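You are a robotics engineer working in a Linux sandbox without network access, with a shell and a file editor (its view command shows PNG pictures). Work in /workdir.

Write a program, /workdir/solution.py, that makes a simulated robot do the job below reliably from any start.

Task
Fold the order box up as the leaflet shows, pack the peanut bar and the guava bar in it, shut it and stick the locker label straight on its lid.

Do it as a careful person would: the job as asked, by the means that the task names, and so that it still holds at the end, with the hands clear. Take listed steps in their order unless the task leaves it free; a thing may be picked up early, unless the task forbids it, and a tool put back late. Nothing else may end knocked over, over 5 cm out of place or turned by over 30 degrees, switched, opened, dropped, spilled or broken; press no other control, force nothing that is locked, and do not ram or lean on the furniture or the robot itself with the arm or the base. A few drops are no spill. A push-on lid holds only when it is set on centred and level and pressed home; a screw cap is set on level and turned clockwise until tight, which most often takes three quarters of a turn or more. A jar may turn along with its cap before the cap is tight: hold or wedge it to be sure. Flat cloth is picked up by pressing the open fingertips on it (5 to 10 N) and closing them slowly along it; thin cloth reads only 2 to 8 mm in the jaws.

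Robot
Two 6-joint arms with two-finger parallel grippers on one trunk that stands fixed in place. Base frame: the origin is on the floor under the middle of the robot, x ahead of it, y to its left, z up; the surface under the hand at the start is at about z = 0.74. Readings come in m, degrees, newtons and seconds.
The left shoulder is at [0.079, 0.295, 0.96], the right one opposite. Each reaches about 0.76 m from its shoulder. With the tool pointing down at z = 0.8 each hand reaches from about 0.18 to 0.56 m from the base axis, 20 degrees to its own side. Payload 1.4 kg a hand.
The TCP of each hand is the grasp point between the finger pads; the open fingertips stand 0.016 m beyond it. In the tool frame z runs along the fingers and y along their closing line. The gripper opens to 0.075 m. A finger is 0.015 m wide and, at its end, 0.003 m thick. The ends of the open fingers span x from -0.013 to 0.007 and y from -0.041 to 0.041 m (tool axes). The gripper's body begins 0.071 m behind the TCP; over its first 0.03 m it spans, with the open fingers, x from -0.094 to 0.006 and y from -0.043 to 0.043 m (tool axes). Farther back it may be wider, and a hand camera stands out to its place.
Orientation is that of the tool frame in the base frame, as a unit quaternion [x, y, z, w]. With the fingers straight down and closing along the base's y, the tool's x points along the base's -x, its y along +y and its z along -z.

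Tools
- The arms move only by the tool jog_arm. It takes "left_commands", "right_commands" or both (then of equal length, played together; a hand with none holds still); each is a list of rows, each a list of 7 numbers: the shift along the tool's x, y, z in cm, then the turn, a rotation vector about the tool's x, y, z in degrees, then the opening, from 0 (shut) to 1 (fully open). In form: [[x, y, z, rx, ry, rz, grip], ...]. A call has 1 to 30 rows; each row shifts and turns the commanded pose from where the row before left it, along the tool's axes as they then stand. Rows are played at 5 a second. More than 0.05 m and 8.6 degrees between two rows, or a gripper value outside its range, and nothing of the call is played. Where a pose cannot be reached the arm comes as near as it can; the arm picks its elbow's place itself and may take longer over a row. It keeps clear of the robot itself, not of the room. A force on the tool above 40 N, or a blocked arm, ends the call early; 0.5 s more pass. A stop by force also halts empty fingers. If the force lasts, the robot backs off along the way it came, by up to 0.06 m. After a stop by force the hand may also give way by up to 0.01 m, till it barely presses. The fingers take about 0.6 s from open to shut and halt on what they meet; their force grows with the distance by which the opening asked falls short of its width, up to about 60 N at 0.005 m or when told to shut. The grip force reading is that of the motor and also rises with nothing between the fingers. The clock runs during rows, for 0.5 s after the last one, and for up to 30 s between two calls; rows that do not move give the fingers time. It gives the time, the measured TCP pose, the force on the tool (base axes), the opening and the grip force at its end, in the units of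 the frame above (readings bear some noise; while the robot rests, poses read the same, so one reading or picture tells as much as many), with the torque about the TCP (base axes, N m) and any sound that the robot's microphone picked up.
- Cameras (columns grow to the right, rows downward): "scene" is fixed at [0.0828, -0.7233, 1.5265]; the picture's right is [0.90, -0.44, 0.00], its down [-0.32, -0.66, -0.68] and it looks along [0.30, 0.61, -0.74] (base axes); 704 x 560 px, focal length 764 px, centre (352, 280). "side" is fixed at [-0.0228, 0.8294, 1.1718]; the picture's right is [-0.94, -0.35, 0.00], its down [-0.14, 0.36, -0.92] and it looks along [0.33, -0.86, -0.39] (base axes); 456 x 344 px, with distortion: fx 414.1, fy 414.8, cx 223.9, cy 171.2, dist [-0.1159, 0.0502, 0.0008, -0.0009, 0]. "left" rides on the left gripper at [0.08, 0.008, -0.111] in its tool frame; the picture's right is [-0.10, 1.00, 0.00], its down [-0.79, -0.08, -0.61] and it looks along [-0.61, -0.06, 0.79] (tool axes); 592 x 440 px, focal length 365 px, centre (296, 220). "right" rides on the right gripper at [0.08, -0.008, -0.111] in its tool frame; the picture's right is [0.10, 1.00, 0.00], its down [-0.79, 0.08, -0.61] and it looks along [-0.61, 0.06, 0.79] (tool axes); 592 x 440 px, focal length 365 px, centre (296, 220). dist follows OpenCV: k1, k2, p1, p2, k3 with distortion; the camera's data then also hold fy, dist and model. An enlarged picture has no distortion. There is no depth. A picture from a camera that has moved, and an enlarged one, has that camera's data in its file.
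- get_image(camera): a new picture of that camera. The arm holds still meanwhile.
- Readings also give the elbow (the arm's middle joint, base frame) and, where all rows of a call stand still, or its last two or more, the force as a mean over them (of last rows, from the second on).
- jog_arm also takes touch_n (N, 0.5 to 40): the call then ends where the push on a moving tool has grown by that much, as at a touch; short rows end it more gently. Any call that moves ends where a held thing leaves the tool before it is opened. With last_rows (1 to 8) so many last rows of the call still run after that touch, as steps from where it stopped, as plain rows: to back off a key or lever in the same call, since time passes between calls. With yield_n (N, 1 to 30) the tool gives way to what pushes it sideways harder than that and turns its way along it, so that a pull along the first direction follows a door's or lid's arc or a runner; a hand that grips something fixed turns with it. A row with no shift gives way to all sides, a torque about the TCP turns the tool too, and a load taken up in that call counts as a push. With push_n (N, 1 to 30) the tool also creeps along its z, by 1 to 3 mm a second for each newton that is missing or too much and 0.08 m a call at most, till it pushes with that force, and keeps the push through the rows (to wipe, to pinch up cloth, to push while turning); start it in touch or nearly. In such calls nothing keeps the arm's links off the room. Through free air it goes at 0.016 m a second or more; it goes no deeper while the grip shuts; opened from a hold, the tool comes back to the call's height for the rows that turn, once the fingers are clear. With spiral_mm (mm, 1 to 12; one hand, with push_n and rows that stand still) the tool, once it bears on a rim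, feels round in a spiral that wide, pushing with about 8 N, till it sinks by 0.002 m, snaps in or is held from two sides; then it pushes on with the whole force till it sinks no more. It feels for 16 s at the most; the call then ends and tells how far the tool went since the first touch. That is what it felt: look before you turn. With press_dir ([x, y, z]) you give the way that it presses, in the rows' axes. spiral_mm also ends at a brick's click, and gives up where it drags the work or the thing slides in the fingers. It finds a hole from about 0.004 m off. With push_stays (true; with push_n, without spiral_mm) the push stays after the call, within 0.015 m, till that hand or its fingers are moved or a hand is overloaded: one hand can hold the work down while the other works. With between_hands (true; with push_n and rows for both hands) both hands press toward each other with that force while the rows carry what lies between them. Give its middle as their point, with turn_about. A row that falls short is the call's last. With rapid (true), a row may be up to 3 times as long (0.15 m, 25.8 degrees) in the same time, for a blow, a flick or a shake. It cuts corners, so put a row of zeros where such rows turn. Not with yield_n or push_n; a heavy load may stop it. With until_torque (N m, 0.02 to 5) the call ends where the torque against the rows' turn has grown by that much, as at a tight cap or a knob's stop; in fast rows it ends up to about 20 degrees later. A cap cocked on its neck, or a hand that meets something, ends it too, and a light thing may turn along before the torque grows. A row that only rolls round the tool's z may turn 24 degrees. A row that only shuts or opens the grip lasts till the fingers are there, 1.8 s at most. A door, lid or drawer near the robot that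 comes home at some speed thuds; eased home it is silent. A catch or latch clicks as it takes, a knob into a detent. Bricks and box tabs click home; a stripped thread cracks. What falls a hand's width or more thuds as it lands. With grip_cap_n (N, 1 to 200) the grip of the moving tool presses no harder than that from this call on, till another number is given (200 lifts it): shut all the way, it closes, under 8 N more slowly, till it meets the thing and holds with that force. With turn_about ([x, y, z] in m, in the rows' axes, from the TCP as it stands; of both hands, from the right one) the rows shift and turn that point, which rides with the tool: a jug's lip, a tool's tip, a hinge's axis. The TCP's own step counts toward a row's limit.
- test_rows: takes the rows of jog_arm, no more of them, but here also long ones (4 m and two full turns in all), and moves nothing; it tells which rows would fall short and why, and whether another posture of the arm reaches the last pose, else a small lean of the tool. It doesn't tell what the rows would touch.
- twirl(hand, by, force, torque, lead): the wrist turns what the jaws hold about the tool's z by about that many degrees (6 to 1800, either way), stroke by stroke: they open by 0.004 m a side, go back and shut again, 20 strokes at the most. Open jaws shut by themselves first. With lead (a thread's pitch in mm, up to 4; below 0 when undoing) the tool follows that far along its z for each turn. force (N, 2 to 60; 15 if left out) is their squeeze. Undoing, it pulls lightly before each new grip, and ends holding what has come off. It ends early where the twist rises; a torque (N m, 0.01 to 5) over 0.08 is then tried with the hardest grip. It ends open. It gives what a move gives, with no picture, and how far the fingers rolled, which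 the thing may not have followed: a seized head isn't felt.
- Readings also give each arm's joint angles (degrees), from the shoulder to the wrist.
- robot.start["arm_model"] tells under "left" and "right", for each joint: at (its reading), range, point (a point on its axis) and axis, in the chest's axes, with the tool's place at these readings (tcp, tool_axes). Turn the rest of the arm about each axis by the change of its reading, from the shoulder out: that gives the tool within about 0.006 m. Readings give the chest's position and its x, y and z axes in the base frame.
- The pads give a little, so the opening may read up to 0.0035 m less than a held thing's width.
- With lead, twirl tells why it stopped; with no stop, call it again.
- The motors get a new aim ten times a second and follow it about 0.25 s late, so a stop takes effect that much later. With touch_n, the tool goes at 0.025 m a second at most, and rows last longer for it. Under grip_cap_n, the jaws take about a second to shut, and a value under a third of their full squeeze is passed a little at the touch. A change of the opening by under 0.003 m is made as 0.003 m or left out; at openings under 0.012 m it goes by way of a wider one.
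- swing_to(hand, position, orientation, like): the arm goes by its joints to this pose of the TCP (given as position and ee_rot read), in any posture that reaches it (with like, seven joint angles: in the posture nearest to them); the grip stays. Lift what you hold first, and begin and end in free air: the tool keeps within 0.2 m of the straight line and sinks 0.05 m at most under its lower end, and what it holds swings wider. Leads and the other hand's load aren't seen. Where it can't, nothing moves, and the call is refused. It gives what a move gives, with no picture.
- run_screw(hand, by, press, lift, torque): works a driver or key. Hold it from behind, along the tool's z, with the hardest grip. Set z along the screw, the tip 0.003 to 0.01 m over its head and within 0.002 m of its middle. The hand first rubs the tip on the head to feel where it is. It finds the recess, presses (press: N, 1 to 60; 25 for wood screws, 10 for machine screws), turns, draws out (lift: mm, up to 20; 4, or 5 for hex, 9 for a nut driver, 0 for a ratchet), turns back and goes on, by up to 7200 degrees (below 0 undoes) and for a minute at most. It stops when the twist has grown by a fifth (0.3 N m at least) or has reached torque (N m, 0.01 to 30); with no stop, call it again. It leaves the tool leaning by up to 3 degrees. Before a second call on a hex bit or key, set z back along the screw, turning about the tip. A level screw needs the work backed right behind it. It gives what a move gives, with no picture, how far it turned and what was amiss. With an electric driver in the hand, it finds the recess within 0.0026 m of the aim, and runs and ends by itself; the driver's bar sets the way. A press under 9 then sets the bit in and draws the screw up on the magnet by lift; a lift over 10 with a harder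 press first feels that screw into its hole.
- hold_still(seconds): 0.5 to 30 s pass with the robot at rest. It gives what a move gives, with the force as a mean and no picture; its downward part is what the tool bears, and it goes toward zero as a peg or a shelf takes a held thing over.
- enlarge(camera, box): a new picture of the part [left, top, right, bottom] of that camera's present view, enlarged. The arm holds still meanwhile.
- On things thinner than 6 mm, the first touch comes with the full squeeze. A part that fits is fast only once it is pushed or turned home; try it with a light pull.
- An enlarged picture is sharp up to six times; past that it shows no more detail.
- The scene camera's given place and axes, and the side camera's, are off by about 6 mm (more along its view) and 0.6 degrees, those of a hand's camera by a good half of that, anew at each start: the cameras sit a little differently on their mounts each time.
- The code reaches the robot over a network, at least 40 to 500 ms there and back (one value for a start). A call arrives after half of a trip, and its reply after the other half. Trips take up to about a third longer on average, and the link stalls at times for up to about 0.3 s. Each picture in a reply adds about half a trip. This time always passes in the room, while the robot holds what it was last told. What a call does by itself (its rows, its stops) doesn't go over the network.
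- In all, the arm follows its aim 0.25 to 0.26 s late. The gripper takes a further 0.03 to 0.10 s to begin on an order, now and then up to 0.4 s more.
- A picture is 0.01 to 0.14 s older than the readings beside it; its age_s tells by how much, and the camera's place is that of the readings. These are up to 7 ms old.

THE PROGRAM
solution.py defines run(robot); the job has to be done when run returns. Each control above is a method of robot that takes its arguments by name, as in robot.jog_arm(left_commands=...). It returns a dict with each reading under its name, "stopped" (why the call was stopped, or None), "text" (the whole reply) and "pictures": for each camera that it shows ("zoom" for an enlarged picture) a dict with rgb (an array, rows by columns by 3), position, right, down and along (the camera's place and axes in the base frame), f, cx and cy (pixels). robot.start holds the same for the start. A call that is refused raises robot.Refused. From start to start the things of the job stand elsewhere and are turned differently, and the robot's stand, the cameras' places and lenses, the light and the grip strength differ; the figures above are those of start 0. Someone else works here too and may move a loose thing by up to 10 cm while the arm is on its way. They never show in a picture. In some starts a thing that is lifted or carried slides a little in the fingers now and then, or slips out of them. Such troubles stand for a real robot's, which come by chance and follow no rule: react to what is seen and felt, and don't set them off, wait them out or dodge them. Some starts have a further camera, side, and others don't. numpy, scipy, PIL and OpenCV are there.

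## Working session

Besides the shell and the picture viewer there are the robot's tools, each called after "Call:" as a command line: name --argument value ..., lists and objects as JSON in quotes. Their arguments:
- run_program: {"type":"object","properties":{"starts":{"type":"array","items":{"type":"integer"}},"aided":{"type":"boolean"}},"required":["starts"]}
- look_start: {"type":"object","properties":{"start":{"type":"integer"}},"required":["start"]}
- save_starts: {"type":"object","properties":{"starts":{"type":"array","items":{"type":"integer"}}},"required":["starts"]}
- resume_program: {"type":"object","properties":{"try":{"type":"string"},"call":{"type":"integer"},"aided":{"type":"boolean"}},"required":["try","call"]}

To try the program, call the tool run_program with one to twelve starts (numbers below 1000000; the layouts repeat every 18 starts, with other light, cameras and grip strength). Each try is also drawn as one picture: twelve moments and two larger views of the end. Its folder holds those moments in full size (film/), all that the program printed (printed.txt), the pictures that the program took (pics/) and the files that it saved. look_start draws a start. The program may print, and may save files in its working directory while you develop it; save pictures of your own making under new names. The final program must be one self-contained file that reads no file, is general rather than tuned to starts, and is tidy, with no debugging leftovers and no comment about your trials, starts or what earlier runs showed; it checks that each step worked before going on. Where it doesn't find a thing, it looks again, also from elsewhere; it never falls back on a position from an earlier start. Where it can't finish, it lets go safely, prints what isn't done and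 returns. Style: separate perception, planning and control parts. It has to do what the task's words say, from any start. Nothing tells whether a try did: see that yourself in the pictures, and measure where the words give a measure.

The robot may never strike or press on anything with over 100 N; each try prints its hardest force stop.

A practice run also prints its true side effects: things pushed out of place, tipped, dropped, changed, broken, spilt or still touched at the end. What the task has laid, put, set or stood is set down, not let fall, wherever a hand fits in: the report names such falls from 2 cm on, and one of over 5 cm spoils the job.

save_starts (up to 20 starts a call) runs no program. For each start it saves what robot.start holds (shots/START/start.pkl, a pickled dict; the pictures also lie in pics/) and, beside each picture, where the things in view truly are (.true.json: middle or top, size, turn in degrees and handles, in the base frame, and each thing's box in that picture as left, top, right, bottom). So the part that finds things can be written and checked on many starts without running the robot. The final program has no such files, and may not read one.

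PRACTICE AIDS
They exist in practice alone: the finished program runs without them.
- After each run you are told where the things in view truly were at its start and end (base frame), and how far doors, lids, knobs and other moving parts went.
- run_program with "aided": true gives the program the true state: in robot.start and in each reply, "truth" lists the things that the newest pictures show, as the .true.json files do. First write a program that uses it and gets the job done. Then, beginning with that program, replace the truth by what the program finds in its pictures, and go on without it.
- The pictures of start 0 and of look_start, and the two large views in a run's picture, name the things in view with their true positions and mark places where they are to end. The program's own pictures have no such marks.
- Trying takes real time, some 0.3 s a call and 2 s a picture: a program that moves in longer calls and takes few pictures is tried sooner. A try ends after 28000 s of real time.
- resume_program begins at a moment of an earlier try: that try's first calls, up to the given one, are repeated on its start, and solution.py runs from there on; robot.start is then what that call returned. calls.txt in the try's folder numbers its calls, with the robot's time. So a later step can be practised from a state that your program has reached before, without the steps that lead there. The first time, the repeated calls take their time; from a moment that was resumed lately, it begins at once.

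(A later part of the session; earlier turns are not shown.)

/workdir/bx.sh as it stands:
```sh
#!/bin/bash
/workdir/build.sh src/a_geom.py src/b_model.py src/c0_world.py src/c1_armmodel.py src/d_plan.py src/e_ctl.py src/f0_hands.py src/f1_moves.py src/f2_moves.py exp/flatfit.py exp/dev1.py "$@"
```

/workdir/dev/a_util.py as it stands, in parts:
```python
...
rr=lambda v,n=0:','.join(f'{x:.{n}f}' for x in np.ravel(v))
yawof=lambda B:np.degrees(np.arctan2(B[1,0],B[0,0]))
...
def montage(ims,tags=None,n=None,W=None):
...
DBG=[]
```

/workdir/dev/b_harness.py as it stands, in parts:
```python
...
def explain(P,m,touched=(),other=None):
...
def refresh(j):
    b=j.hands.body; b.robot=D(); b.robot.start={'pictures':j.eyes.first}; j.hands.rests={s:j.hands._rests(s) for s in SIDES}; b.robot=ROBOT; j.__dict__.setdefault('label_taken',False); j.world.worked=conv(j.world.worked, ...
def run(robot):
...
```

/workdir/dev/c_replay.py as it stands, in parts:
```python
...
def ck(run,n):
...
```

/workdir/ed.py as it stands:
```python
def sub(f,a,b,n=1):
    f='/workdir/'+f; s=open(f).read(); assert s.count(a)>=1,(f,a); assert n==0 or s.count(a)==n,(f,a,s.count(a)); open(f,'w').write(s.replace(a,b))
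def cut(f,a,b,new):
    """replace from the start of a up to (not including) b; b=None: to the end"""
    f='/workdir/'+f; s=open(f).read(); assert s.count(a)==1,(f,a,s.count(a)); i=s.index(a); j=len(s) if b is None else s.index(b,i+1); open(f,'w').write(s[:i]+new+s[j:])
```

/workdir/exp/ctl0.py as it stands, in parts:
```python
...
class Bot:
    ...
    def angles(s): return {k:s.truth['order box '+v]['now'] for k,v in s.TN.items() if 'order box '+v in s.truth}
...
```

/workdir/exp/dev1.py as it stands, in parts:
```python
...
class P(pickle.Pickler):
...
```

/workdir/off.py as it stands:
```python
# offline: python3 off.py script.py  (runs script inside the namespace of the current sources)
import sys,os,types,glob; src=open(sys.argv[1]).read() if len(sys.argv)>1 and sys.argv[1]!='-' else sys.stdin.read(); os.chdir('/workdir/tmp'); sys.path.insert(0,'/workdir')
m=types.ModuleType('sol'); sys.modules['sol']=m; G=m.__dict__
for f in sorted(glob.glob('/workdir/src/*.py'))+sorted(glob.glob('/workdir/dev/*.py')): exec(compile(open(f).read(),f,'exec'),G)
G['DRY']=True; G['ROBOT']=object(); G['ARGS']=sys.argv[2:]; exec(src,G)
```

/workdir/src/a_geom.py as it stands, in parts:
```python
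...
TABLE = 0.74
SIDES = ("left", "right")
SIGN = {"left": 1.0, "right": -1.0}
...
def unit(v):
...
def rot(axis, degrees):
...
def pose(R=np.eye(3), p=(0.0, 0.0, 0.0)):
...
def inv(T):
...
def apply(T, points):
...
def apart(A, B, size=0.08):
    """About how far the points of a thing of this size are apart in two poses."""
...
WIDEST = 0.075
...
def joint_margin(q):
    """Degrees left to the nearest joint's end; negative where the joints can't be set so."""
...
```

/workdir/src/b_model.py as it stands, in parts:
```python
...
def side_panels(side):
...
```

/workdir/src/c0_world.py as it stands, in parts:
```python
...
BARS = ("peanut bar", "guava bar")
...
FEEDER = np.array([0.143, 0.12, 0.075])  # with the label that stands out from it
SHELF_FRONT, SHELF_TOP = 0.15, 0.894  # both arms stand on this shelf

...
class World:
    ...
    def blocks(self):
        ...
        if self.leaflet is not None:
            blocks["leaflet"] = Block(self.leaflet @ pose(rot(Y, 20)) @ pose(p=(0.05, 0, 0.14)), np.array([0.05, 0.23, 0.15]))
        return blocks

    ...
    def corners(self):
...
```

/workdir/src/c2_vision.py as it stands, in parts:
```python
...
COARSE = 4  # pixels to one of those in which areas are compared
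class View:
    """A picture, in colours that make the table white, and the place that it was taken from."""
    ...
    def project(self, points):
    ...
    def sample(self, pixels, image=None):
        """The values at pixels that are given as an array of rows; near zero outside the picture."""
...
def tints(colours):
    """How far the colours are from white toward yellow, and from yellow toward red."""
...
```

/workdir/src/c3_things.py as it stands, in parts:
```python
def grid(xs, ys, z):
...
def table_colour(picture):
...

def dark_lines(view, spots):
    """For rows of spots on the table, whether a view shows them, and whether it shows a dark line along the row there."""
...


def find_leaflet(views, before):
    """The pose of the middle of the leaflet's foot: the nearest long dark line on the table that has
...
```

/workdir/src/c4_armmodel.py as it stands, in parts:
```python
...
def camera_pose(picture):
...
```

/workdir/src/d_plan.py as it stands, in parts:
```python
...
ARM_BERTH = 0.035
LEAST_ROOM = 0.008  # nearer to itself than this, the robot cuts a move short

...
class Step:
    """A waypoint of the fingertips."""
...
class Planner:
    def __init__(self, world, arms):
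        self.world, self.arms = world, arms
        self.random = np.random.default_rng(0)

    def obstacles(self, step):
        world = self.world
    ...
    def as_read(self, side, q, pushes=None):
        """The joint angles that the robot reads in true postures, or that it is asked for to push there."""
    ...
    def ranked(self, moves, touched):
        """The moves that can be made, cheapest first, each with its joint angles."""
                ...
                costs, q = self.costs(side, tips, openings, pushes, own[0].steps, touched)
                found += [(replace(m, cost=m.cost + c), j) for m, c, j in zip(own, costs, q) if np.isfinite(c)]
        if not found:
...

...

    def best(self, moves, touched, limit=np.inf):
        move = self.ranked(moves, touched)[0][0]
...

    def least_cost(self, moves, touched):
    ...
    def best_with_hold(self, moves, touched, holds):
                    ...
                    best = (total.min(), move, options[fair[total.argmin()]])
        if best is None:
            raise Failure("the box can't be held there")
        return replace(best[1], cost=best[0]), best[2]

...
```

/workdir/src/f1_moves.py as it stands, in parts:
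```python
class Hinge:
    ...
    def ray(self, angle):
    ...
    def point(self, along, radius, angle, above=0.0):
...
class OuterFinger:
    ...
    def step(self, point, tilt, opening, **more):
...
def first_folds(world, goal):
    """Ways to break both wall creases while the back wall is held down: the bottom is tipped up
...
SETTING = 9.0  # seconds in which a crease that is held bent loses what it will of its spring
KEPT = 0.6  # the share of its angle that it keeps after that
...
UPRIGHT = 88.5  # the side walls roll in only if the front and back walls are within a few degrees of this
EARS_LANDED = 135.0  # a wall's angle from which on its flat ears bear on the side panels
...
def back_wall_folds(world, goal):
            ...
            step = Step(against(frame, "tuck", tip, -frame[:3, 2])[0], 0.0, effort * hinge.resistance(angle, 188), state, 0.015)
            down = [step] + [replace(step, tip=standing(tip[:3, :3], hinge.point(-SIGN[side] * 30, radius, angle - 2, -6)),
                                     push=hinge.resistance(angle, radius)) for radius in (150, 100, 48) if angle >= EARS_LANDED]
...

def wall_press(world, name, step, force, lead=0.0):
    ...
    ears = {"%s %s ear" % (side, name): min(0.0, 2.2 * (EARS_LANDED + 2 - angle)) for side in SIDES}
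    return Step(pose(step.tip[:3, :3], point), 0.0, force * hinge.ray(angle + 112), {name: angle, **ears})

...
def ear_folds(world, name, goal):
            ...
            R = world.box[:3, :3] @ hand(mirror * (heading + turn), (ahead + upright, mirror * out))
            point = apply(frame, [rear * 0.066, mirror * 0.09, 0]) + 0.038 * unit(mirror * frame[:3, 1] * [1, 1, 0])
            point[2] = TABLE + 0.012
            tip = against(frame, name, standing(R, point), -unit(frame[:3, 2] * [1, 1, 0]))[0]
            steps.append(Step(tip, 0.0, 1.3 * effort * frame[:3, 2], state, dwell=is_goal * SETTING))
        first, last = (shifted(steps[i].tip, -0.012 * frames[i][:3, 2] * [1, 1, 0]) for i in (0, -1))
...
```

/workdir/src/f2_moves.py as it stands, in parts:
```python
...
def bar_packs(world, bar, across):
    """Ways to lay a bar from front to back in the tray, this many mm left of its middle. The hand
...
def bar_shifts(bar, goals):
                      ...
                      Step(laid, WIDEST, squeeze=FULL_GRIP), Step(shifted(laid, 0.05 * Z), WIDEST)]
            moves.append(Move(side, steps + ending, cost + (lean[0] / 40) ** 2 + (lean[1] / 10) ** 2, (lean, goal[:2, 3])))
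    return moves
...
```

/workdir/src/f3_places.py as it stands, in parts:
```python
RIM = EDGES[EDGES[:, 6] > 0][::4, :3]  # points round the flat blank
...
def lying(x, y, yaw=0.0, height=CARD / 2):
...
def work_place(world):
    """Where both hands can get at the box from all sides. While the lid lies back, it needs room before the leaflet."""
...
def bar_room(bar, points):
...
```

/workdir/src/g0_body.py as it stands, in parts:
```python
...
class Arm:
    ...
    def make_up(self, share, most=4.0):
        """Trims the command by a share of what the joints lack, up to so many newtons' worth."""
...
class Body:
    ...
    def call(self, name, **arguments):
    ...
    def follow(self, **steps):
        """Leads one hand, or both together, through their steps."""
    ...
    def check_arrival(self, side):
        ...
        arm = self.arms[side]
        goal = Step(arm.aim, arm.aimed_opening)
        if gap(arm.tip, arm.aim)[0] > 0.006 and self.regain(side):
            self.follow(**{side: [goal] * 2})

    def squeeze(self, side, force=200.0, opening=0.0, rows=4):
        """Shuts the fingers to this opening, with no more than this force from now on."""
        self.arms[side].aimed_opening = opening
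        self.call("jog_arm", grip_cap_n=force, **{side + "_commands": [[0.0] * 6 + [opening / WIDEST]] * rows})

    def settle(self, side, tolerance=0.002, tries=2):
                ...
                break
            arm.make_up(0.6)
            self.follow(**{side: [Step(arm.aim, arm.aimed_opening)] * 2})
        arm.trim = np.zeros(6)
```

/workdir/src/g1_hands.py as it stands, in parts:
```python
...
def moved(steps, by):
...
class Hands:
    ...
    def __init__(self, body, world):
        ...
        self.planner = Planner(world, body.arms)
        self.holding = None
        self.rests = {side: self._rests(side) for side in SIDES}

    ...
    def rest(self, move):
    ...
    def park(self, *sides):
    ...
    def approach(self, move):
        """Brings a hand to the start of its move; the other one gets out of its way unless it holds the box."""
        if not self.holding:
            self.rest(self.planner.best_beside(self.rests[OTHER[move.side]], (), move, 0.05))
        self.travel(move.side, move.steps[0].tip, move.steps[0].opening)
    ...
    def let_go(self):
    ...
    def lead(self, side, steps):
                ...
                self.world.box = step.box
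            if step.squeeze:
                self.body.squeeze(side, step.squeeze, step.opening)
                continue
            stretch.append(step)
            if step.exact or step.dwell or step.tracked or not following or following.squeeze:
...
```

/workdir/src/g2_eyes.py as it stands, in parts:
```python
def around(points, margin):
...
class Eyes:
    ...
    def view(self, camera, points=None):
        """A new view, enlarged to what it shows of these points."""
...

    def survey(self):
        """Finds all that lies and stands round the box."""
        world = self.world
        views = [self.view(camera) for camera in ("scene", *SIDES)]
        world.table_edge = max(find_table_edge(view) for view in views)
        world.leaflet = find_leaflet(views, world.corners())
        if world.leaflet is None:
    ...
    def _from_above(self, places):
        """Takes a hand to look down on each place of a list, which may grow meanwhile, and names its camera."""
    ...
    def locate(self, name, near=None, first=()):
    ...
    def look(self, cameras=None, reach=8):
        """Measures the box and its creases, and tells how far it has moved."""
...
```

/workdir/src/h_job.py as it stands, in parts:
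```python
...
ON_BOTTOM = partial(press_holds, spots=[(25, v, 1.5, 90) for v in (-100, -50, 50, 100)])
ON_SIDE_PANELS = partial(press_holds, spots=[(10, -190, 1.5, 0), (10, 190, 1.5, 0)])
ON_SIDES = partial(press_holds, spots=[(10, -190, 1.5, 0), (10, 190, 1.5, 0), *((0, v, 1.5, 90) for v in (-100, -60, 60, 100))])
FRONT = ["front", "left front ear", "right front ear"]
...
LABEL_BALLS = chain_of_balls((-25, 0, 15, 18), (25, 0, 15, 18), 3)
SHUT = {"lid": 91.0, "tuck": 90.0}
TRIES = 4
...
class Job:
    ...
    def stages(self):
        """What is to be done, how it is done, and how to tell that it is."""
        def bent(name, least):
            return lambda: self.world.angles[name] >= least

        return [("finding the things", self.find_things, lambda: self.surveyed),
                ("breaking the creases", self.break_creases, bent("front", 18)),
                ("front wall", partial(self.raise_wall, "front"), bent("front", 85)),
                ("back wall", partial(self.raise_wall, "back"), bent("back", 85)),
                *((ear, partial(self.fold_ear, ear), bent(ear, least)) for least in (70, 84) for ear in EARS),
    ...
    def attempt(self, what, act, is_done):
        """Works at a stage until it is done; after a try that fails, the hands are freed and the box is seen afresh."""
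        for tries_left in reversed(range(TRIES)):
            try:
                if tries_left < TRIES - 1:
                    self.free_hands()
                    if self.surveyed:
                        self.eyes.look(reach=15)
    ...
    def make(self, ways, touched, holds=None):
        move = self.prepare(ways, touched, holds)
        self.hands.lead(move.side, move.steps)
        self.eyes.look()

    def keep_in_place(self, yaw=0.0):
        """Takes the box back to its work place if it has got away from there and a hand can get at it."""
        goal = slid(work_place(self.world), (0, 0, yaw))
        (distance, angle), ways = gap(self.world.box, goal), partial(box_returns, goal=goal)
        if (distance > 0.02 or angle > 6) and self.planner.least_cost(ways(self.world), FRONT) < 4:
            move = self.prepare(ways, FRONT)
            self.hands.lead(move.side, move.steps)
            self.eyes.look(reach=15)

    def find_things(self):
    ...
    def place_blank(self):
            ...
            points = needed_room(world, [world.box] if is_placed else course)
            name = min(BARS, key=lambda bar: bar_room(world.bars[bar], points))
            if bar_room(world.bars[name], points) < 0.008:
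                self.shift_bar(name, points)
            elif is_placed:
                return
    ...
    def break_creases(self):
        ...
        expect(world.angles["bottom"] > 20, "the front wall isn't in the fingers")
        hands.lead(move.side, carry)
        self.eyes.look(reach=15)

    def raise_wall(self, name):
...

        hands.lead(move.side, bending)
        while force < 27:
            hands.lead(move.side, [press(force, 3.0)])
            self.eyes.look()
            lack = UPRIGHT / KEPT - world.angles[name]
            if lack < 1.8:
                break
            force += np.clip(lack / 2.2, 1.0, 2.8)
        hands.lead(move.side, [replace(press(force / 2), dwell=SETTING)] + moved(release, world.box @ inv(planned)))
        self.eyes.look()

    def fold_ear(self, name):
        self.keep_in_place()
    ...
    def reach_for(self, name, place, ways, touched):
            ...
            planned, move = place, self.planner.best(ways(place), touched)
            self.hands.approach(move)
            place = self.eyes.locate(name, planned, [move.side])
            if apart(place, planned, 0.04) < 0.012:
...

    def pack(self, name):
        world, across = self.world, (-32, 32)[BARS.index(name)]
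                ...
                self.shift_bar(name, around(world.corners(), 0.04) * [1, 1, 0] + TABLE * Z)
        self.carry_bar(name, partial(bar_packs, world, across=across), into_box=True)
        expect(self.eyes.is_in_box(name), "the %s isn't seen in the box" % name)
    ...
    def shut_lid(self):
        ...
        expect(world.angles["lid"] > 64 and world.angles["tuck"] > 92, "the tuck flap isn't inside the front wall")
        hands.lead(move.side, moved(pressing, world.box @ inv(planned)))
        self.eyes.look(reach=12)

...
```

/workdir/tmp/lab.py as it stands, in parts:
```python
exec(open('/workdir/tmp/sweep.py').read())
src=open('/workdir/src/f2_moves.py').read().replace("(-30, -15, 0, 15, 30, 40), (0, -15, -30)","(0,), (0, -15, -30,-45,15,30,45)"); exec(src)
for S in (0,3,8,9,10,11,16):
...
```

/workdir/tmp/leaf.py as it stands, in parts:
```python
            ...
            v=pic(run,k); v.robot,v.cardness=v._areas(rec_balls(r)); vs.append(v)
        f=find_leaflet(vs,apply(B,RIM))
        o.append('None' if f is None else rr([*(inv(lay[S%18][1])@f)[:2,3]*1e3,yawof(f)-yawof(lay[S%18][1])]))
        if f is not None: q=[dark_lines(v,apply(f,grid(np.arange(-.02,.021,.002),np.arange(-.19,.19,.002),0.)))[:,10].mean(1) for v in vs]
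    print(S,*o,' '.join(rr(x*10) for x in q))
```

View /workdir/tmp/m.png

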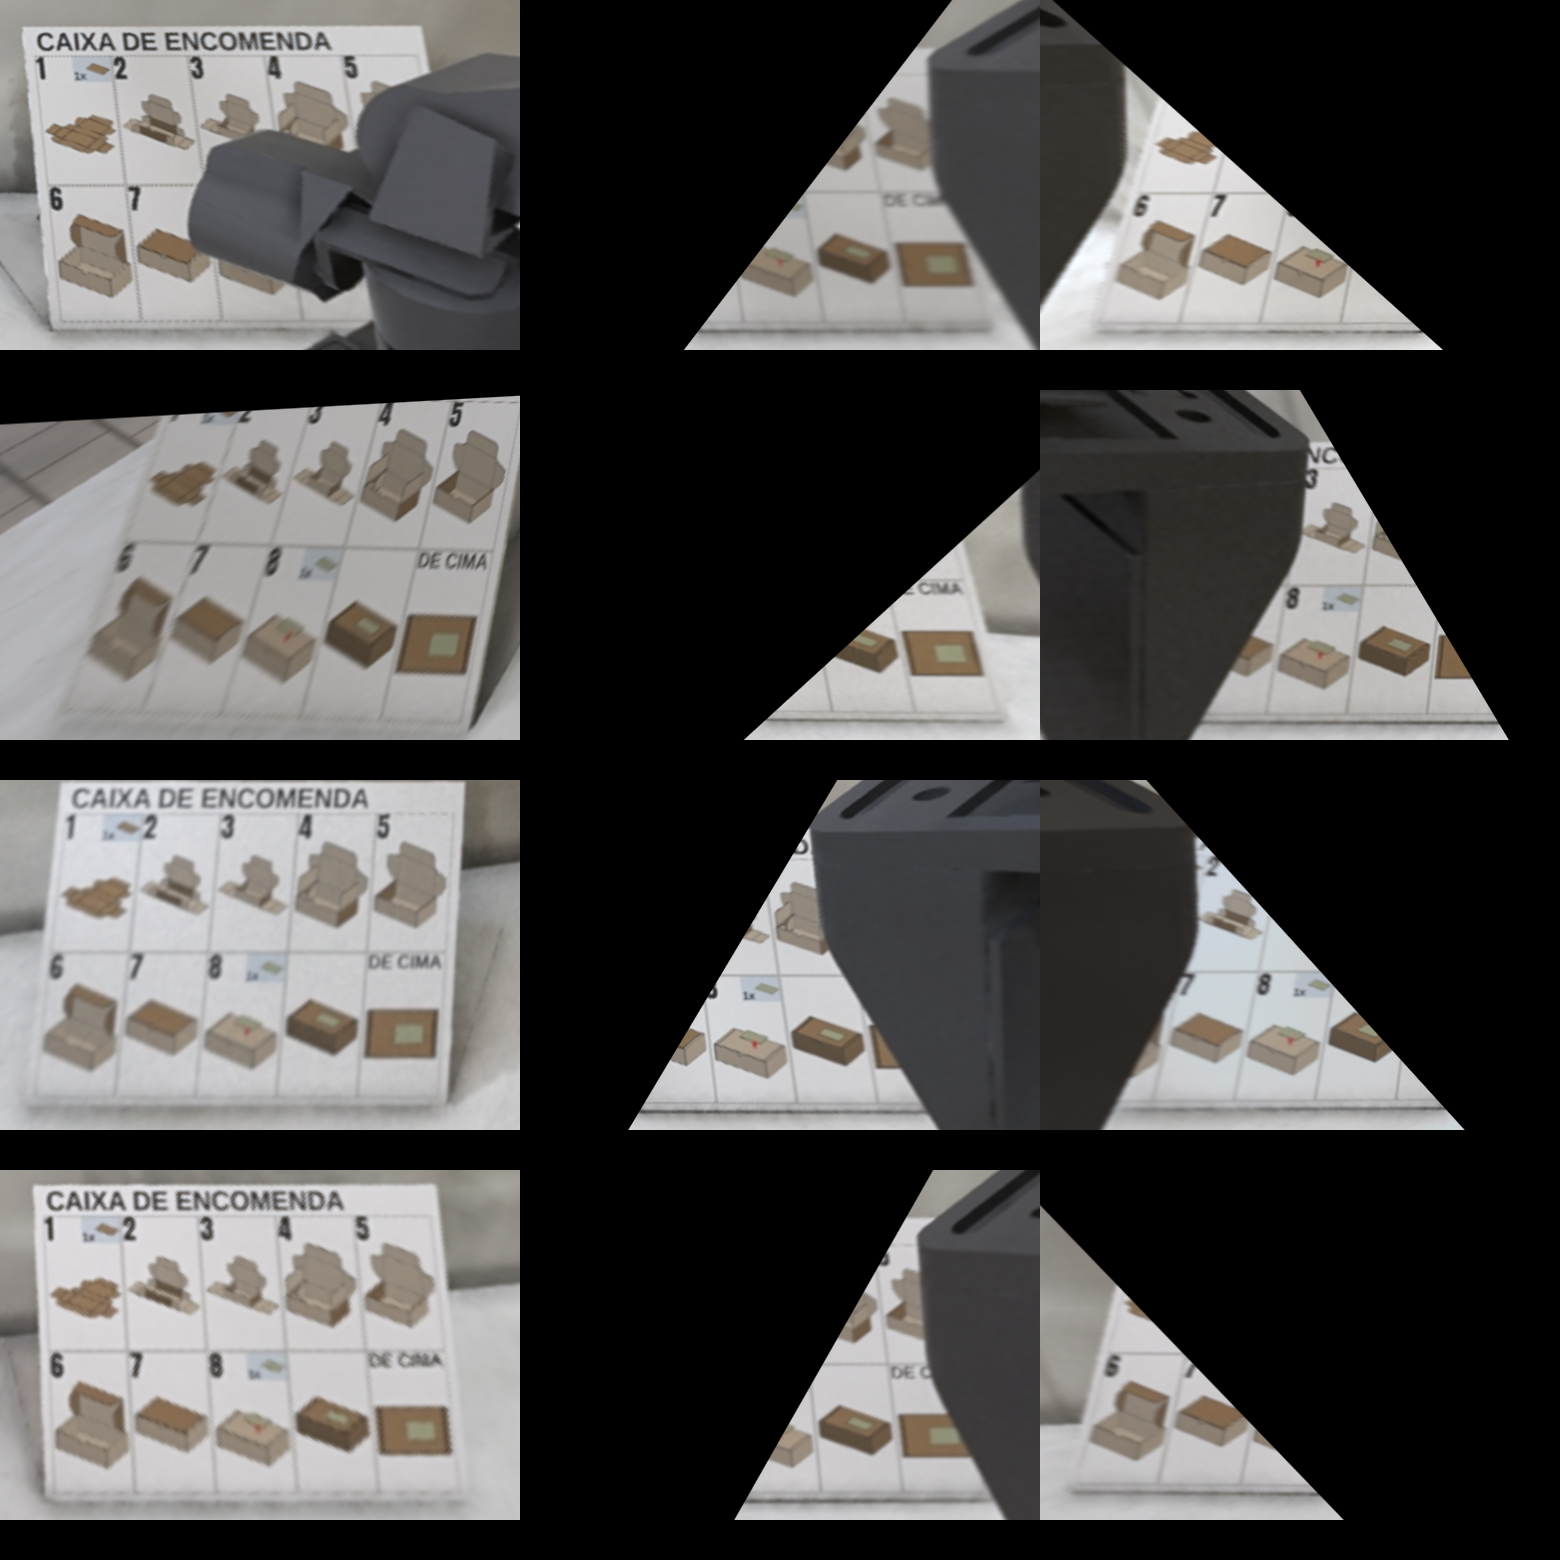

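```bash
cd /workdir && python3 - <<'E'
from ed import *
cut('src/c3_things.py','def dark_lines(',None,'''def find_leaflet(views):
    """The pose of the middle of the leaflet's foot, from its two rows of five brown drawings; None if they aren't seen."""
    columns = (0.081 * np.arange(-2, 3)[:, None] + [-0.022, 0, 0.022]).ravel()
    drawn, blank = (grid(-np.array(heights), columns, 0.0).reshape(-1, 3) @ rot(Y, 90 + LEAFLET_LEAN).T
                    for heights in ((0.06, 0.08, 0.19, 0.205), (0.018, 0.13, 0.155, 0.275)))

    def merit(view, feet):
        brown = np.float32(np.where(tints(view.image[::COARSE, ::COARSE])[0] > 0.16, 1, view.robot - 1))
        on, off = (view.sample(view.project(apply(feet, spots)) / COARSE, brown) for spots in (drawn, blank))
        return on.mean(axis=1) - 1.5 * np.maximum(off, 0).mean(axis=1)

    spots, found = grid(np.arange(0.5, 0.93, 0.01), np.arange(-0.3, 0.4, 0.012), TABLE).reshape(-1, 3), []
    for yaw in np.arange(-27, 28, 3):
        merits = sum(merit(view, pose(rot(Z, yaw), spots)) for view in views)
        found.append((merits.max(), pose(rot(Z, yaw), spots[merits.argmax()])))
    best, foot = max(found, key=lambda entry: entry[0])
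    DBG.append(best)
    return foot if best > 0.6 else None
''')
sub('src/g2_eyes.py','find_leaflet(views, world.corners())','find_leaflet(views)',2)
sub('src/c0_world.py','SHELF_FRONT, SHELF_TOP','LEAFLET_LEAN = 15\nSHELF_FRONT, SHELF_TOP')
sub('src/c0_world.py','pose(rot(Y, 20)) @ pose(p=(0.05, 0, 0.14)), np.array([0.05, 0.23, 0.15])','pose(rot(Y, LEAFLET_LEAN)) @ pose(p=(0.05, 0, 0.15)), np.array([0.05, 0.215, 0.16])')
sub('tmp/leaf.py','find_leaflet(vs,apply(B,RIM))','find_leaflet(vs); o.append("%.1f"%DBG[-1])')
cut('tmp/leaf.py','        if f is not None: q=',None,"    print(S,*o,end=' | ')\n")
E
time python3 off.py tmp/leaf.py "09[07]"
```

```text
1 -0.2 None -0.2 None | 12 0.2 None 0.2 None | 18 -0.2 None 0.5 None | 21 0.2 None 0.3 None | 24 0.4 None 0.3 None | 25 -0.3 None -0.2 None | 26 0.2 None 0.0 None | 27 0.0 None -0.0 None | 28 -0.5 None -0.2 None | 29 -0.1 None 0.2 None | 33 0.0 None 0.3 None | 34 -0.0 None -0.0 None | 36 -0.3 None 0.4 None | 37 0.3 None 0.3 None | 39 0.3 None 0.4 None | 41 -0.0 None 0.0 None | 42 -0.2 None -0.3 None | 46 -0.2 None 0.2 None | 48 0.4 None 0.6 None | 50 -0.2 None 0.2 None | 
real	0m28.879s
user	0m28.354s
sys	0m1.766s
```

```bash
cd /workdir && python3 - <<'E'
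from ed import *
sub('src/c3_things.py','np.float32(np.where(tints(view.image[::COARSE, ::COARSE])[0] > 0.16, 1, view.robot - 1))','np.where(tints(view.image[::COARSE, ::COARSE])[0] > 0.08, np.abs(view.cardness), view.cardness / 2)')
sub('src/c3_things.py','best > 0.6','best > -9')
E
time python3 off.py tmp/leaf.py "09[07]"
```

```text
1 0.7 14,25,-4 0.9 34,30,5 | 12 0.7 20,0,2 0.8 30,2,2 | 18 0.2 28,-190,-4 0.9 31,-34,-1 | 21 0.7 19,0,-3 0.9 10,25,0 | 24 0.9 2,41,2 1.0 -6,-10,-1 | 25 0.2 8,-15,1 0.6 6,-27,-2 | 26 0.3 391,283,-34 0.4 23,-18,-1 | 27 0.2 6,-7,0 0.5 16,-6,0 | 28 0.4 18,2,-2 0.7 18,2,-2 | 29 0.4 13,-39,0 0.6 23,-26,3 | 33 0.6 28,-2,0 0.8 16,8,0 | 34 0.4 18,-17,0 0.4 9,-15,-3 | 36 0.2 68,-190,23 0.8 41,-10,-1 | 37 0.7 24,28,-4 0.9 49,9,-1 | 39 0.6 -10,26,0 0.7 -10,26,-6 | 41 0.2 110,172,0 0.3 29,-21,3 | 42 0.2 227,48,2 0.3 245,15,2 | 46 0.5 18,2,1 0.7 18,2,1 | 48 0.8 20,0,-1 0.8 29,14,-1 | 50 0.4 14,-5,-2 0.9 26,5,-2 | 
real	0m29.724s
user	0m29.093s
sys	0m1.818s
```

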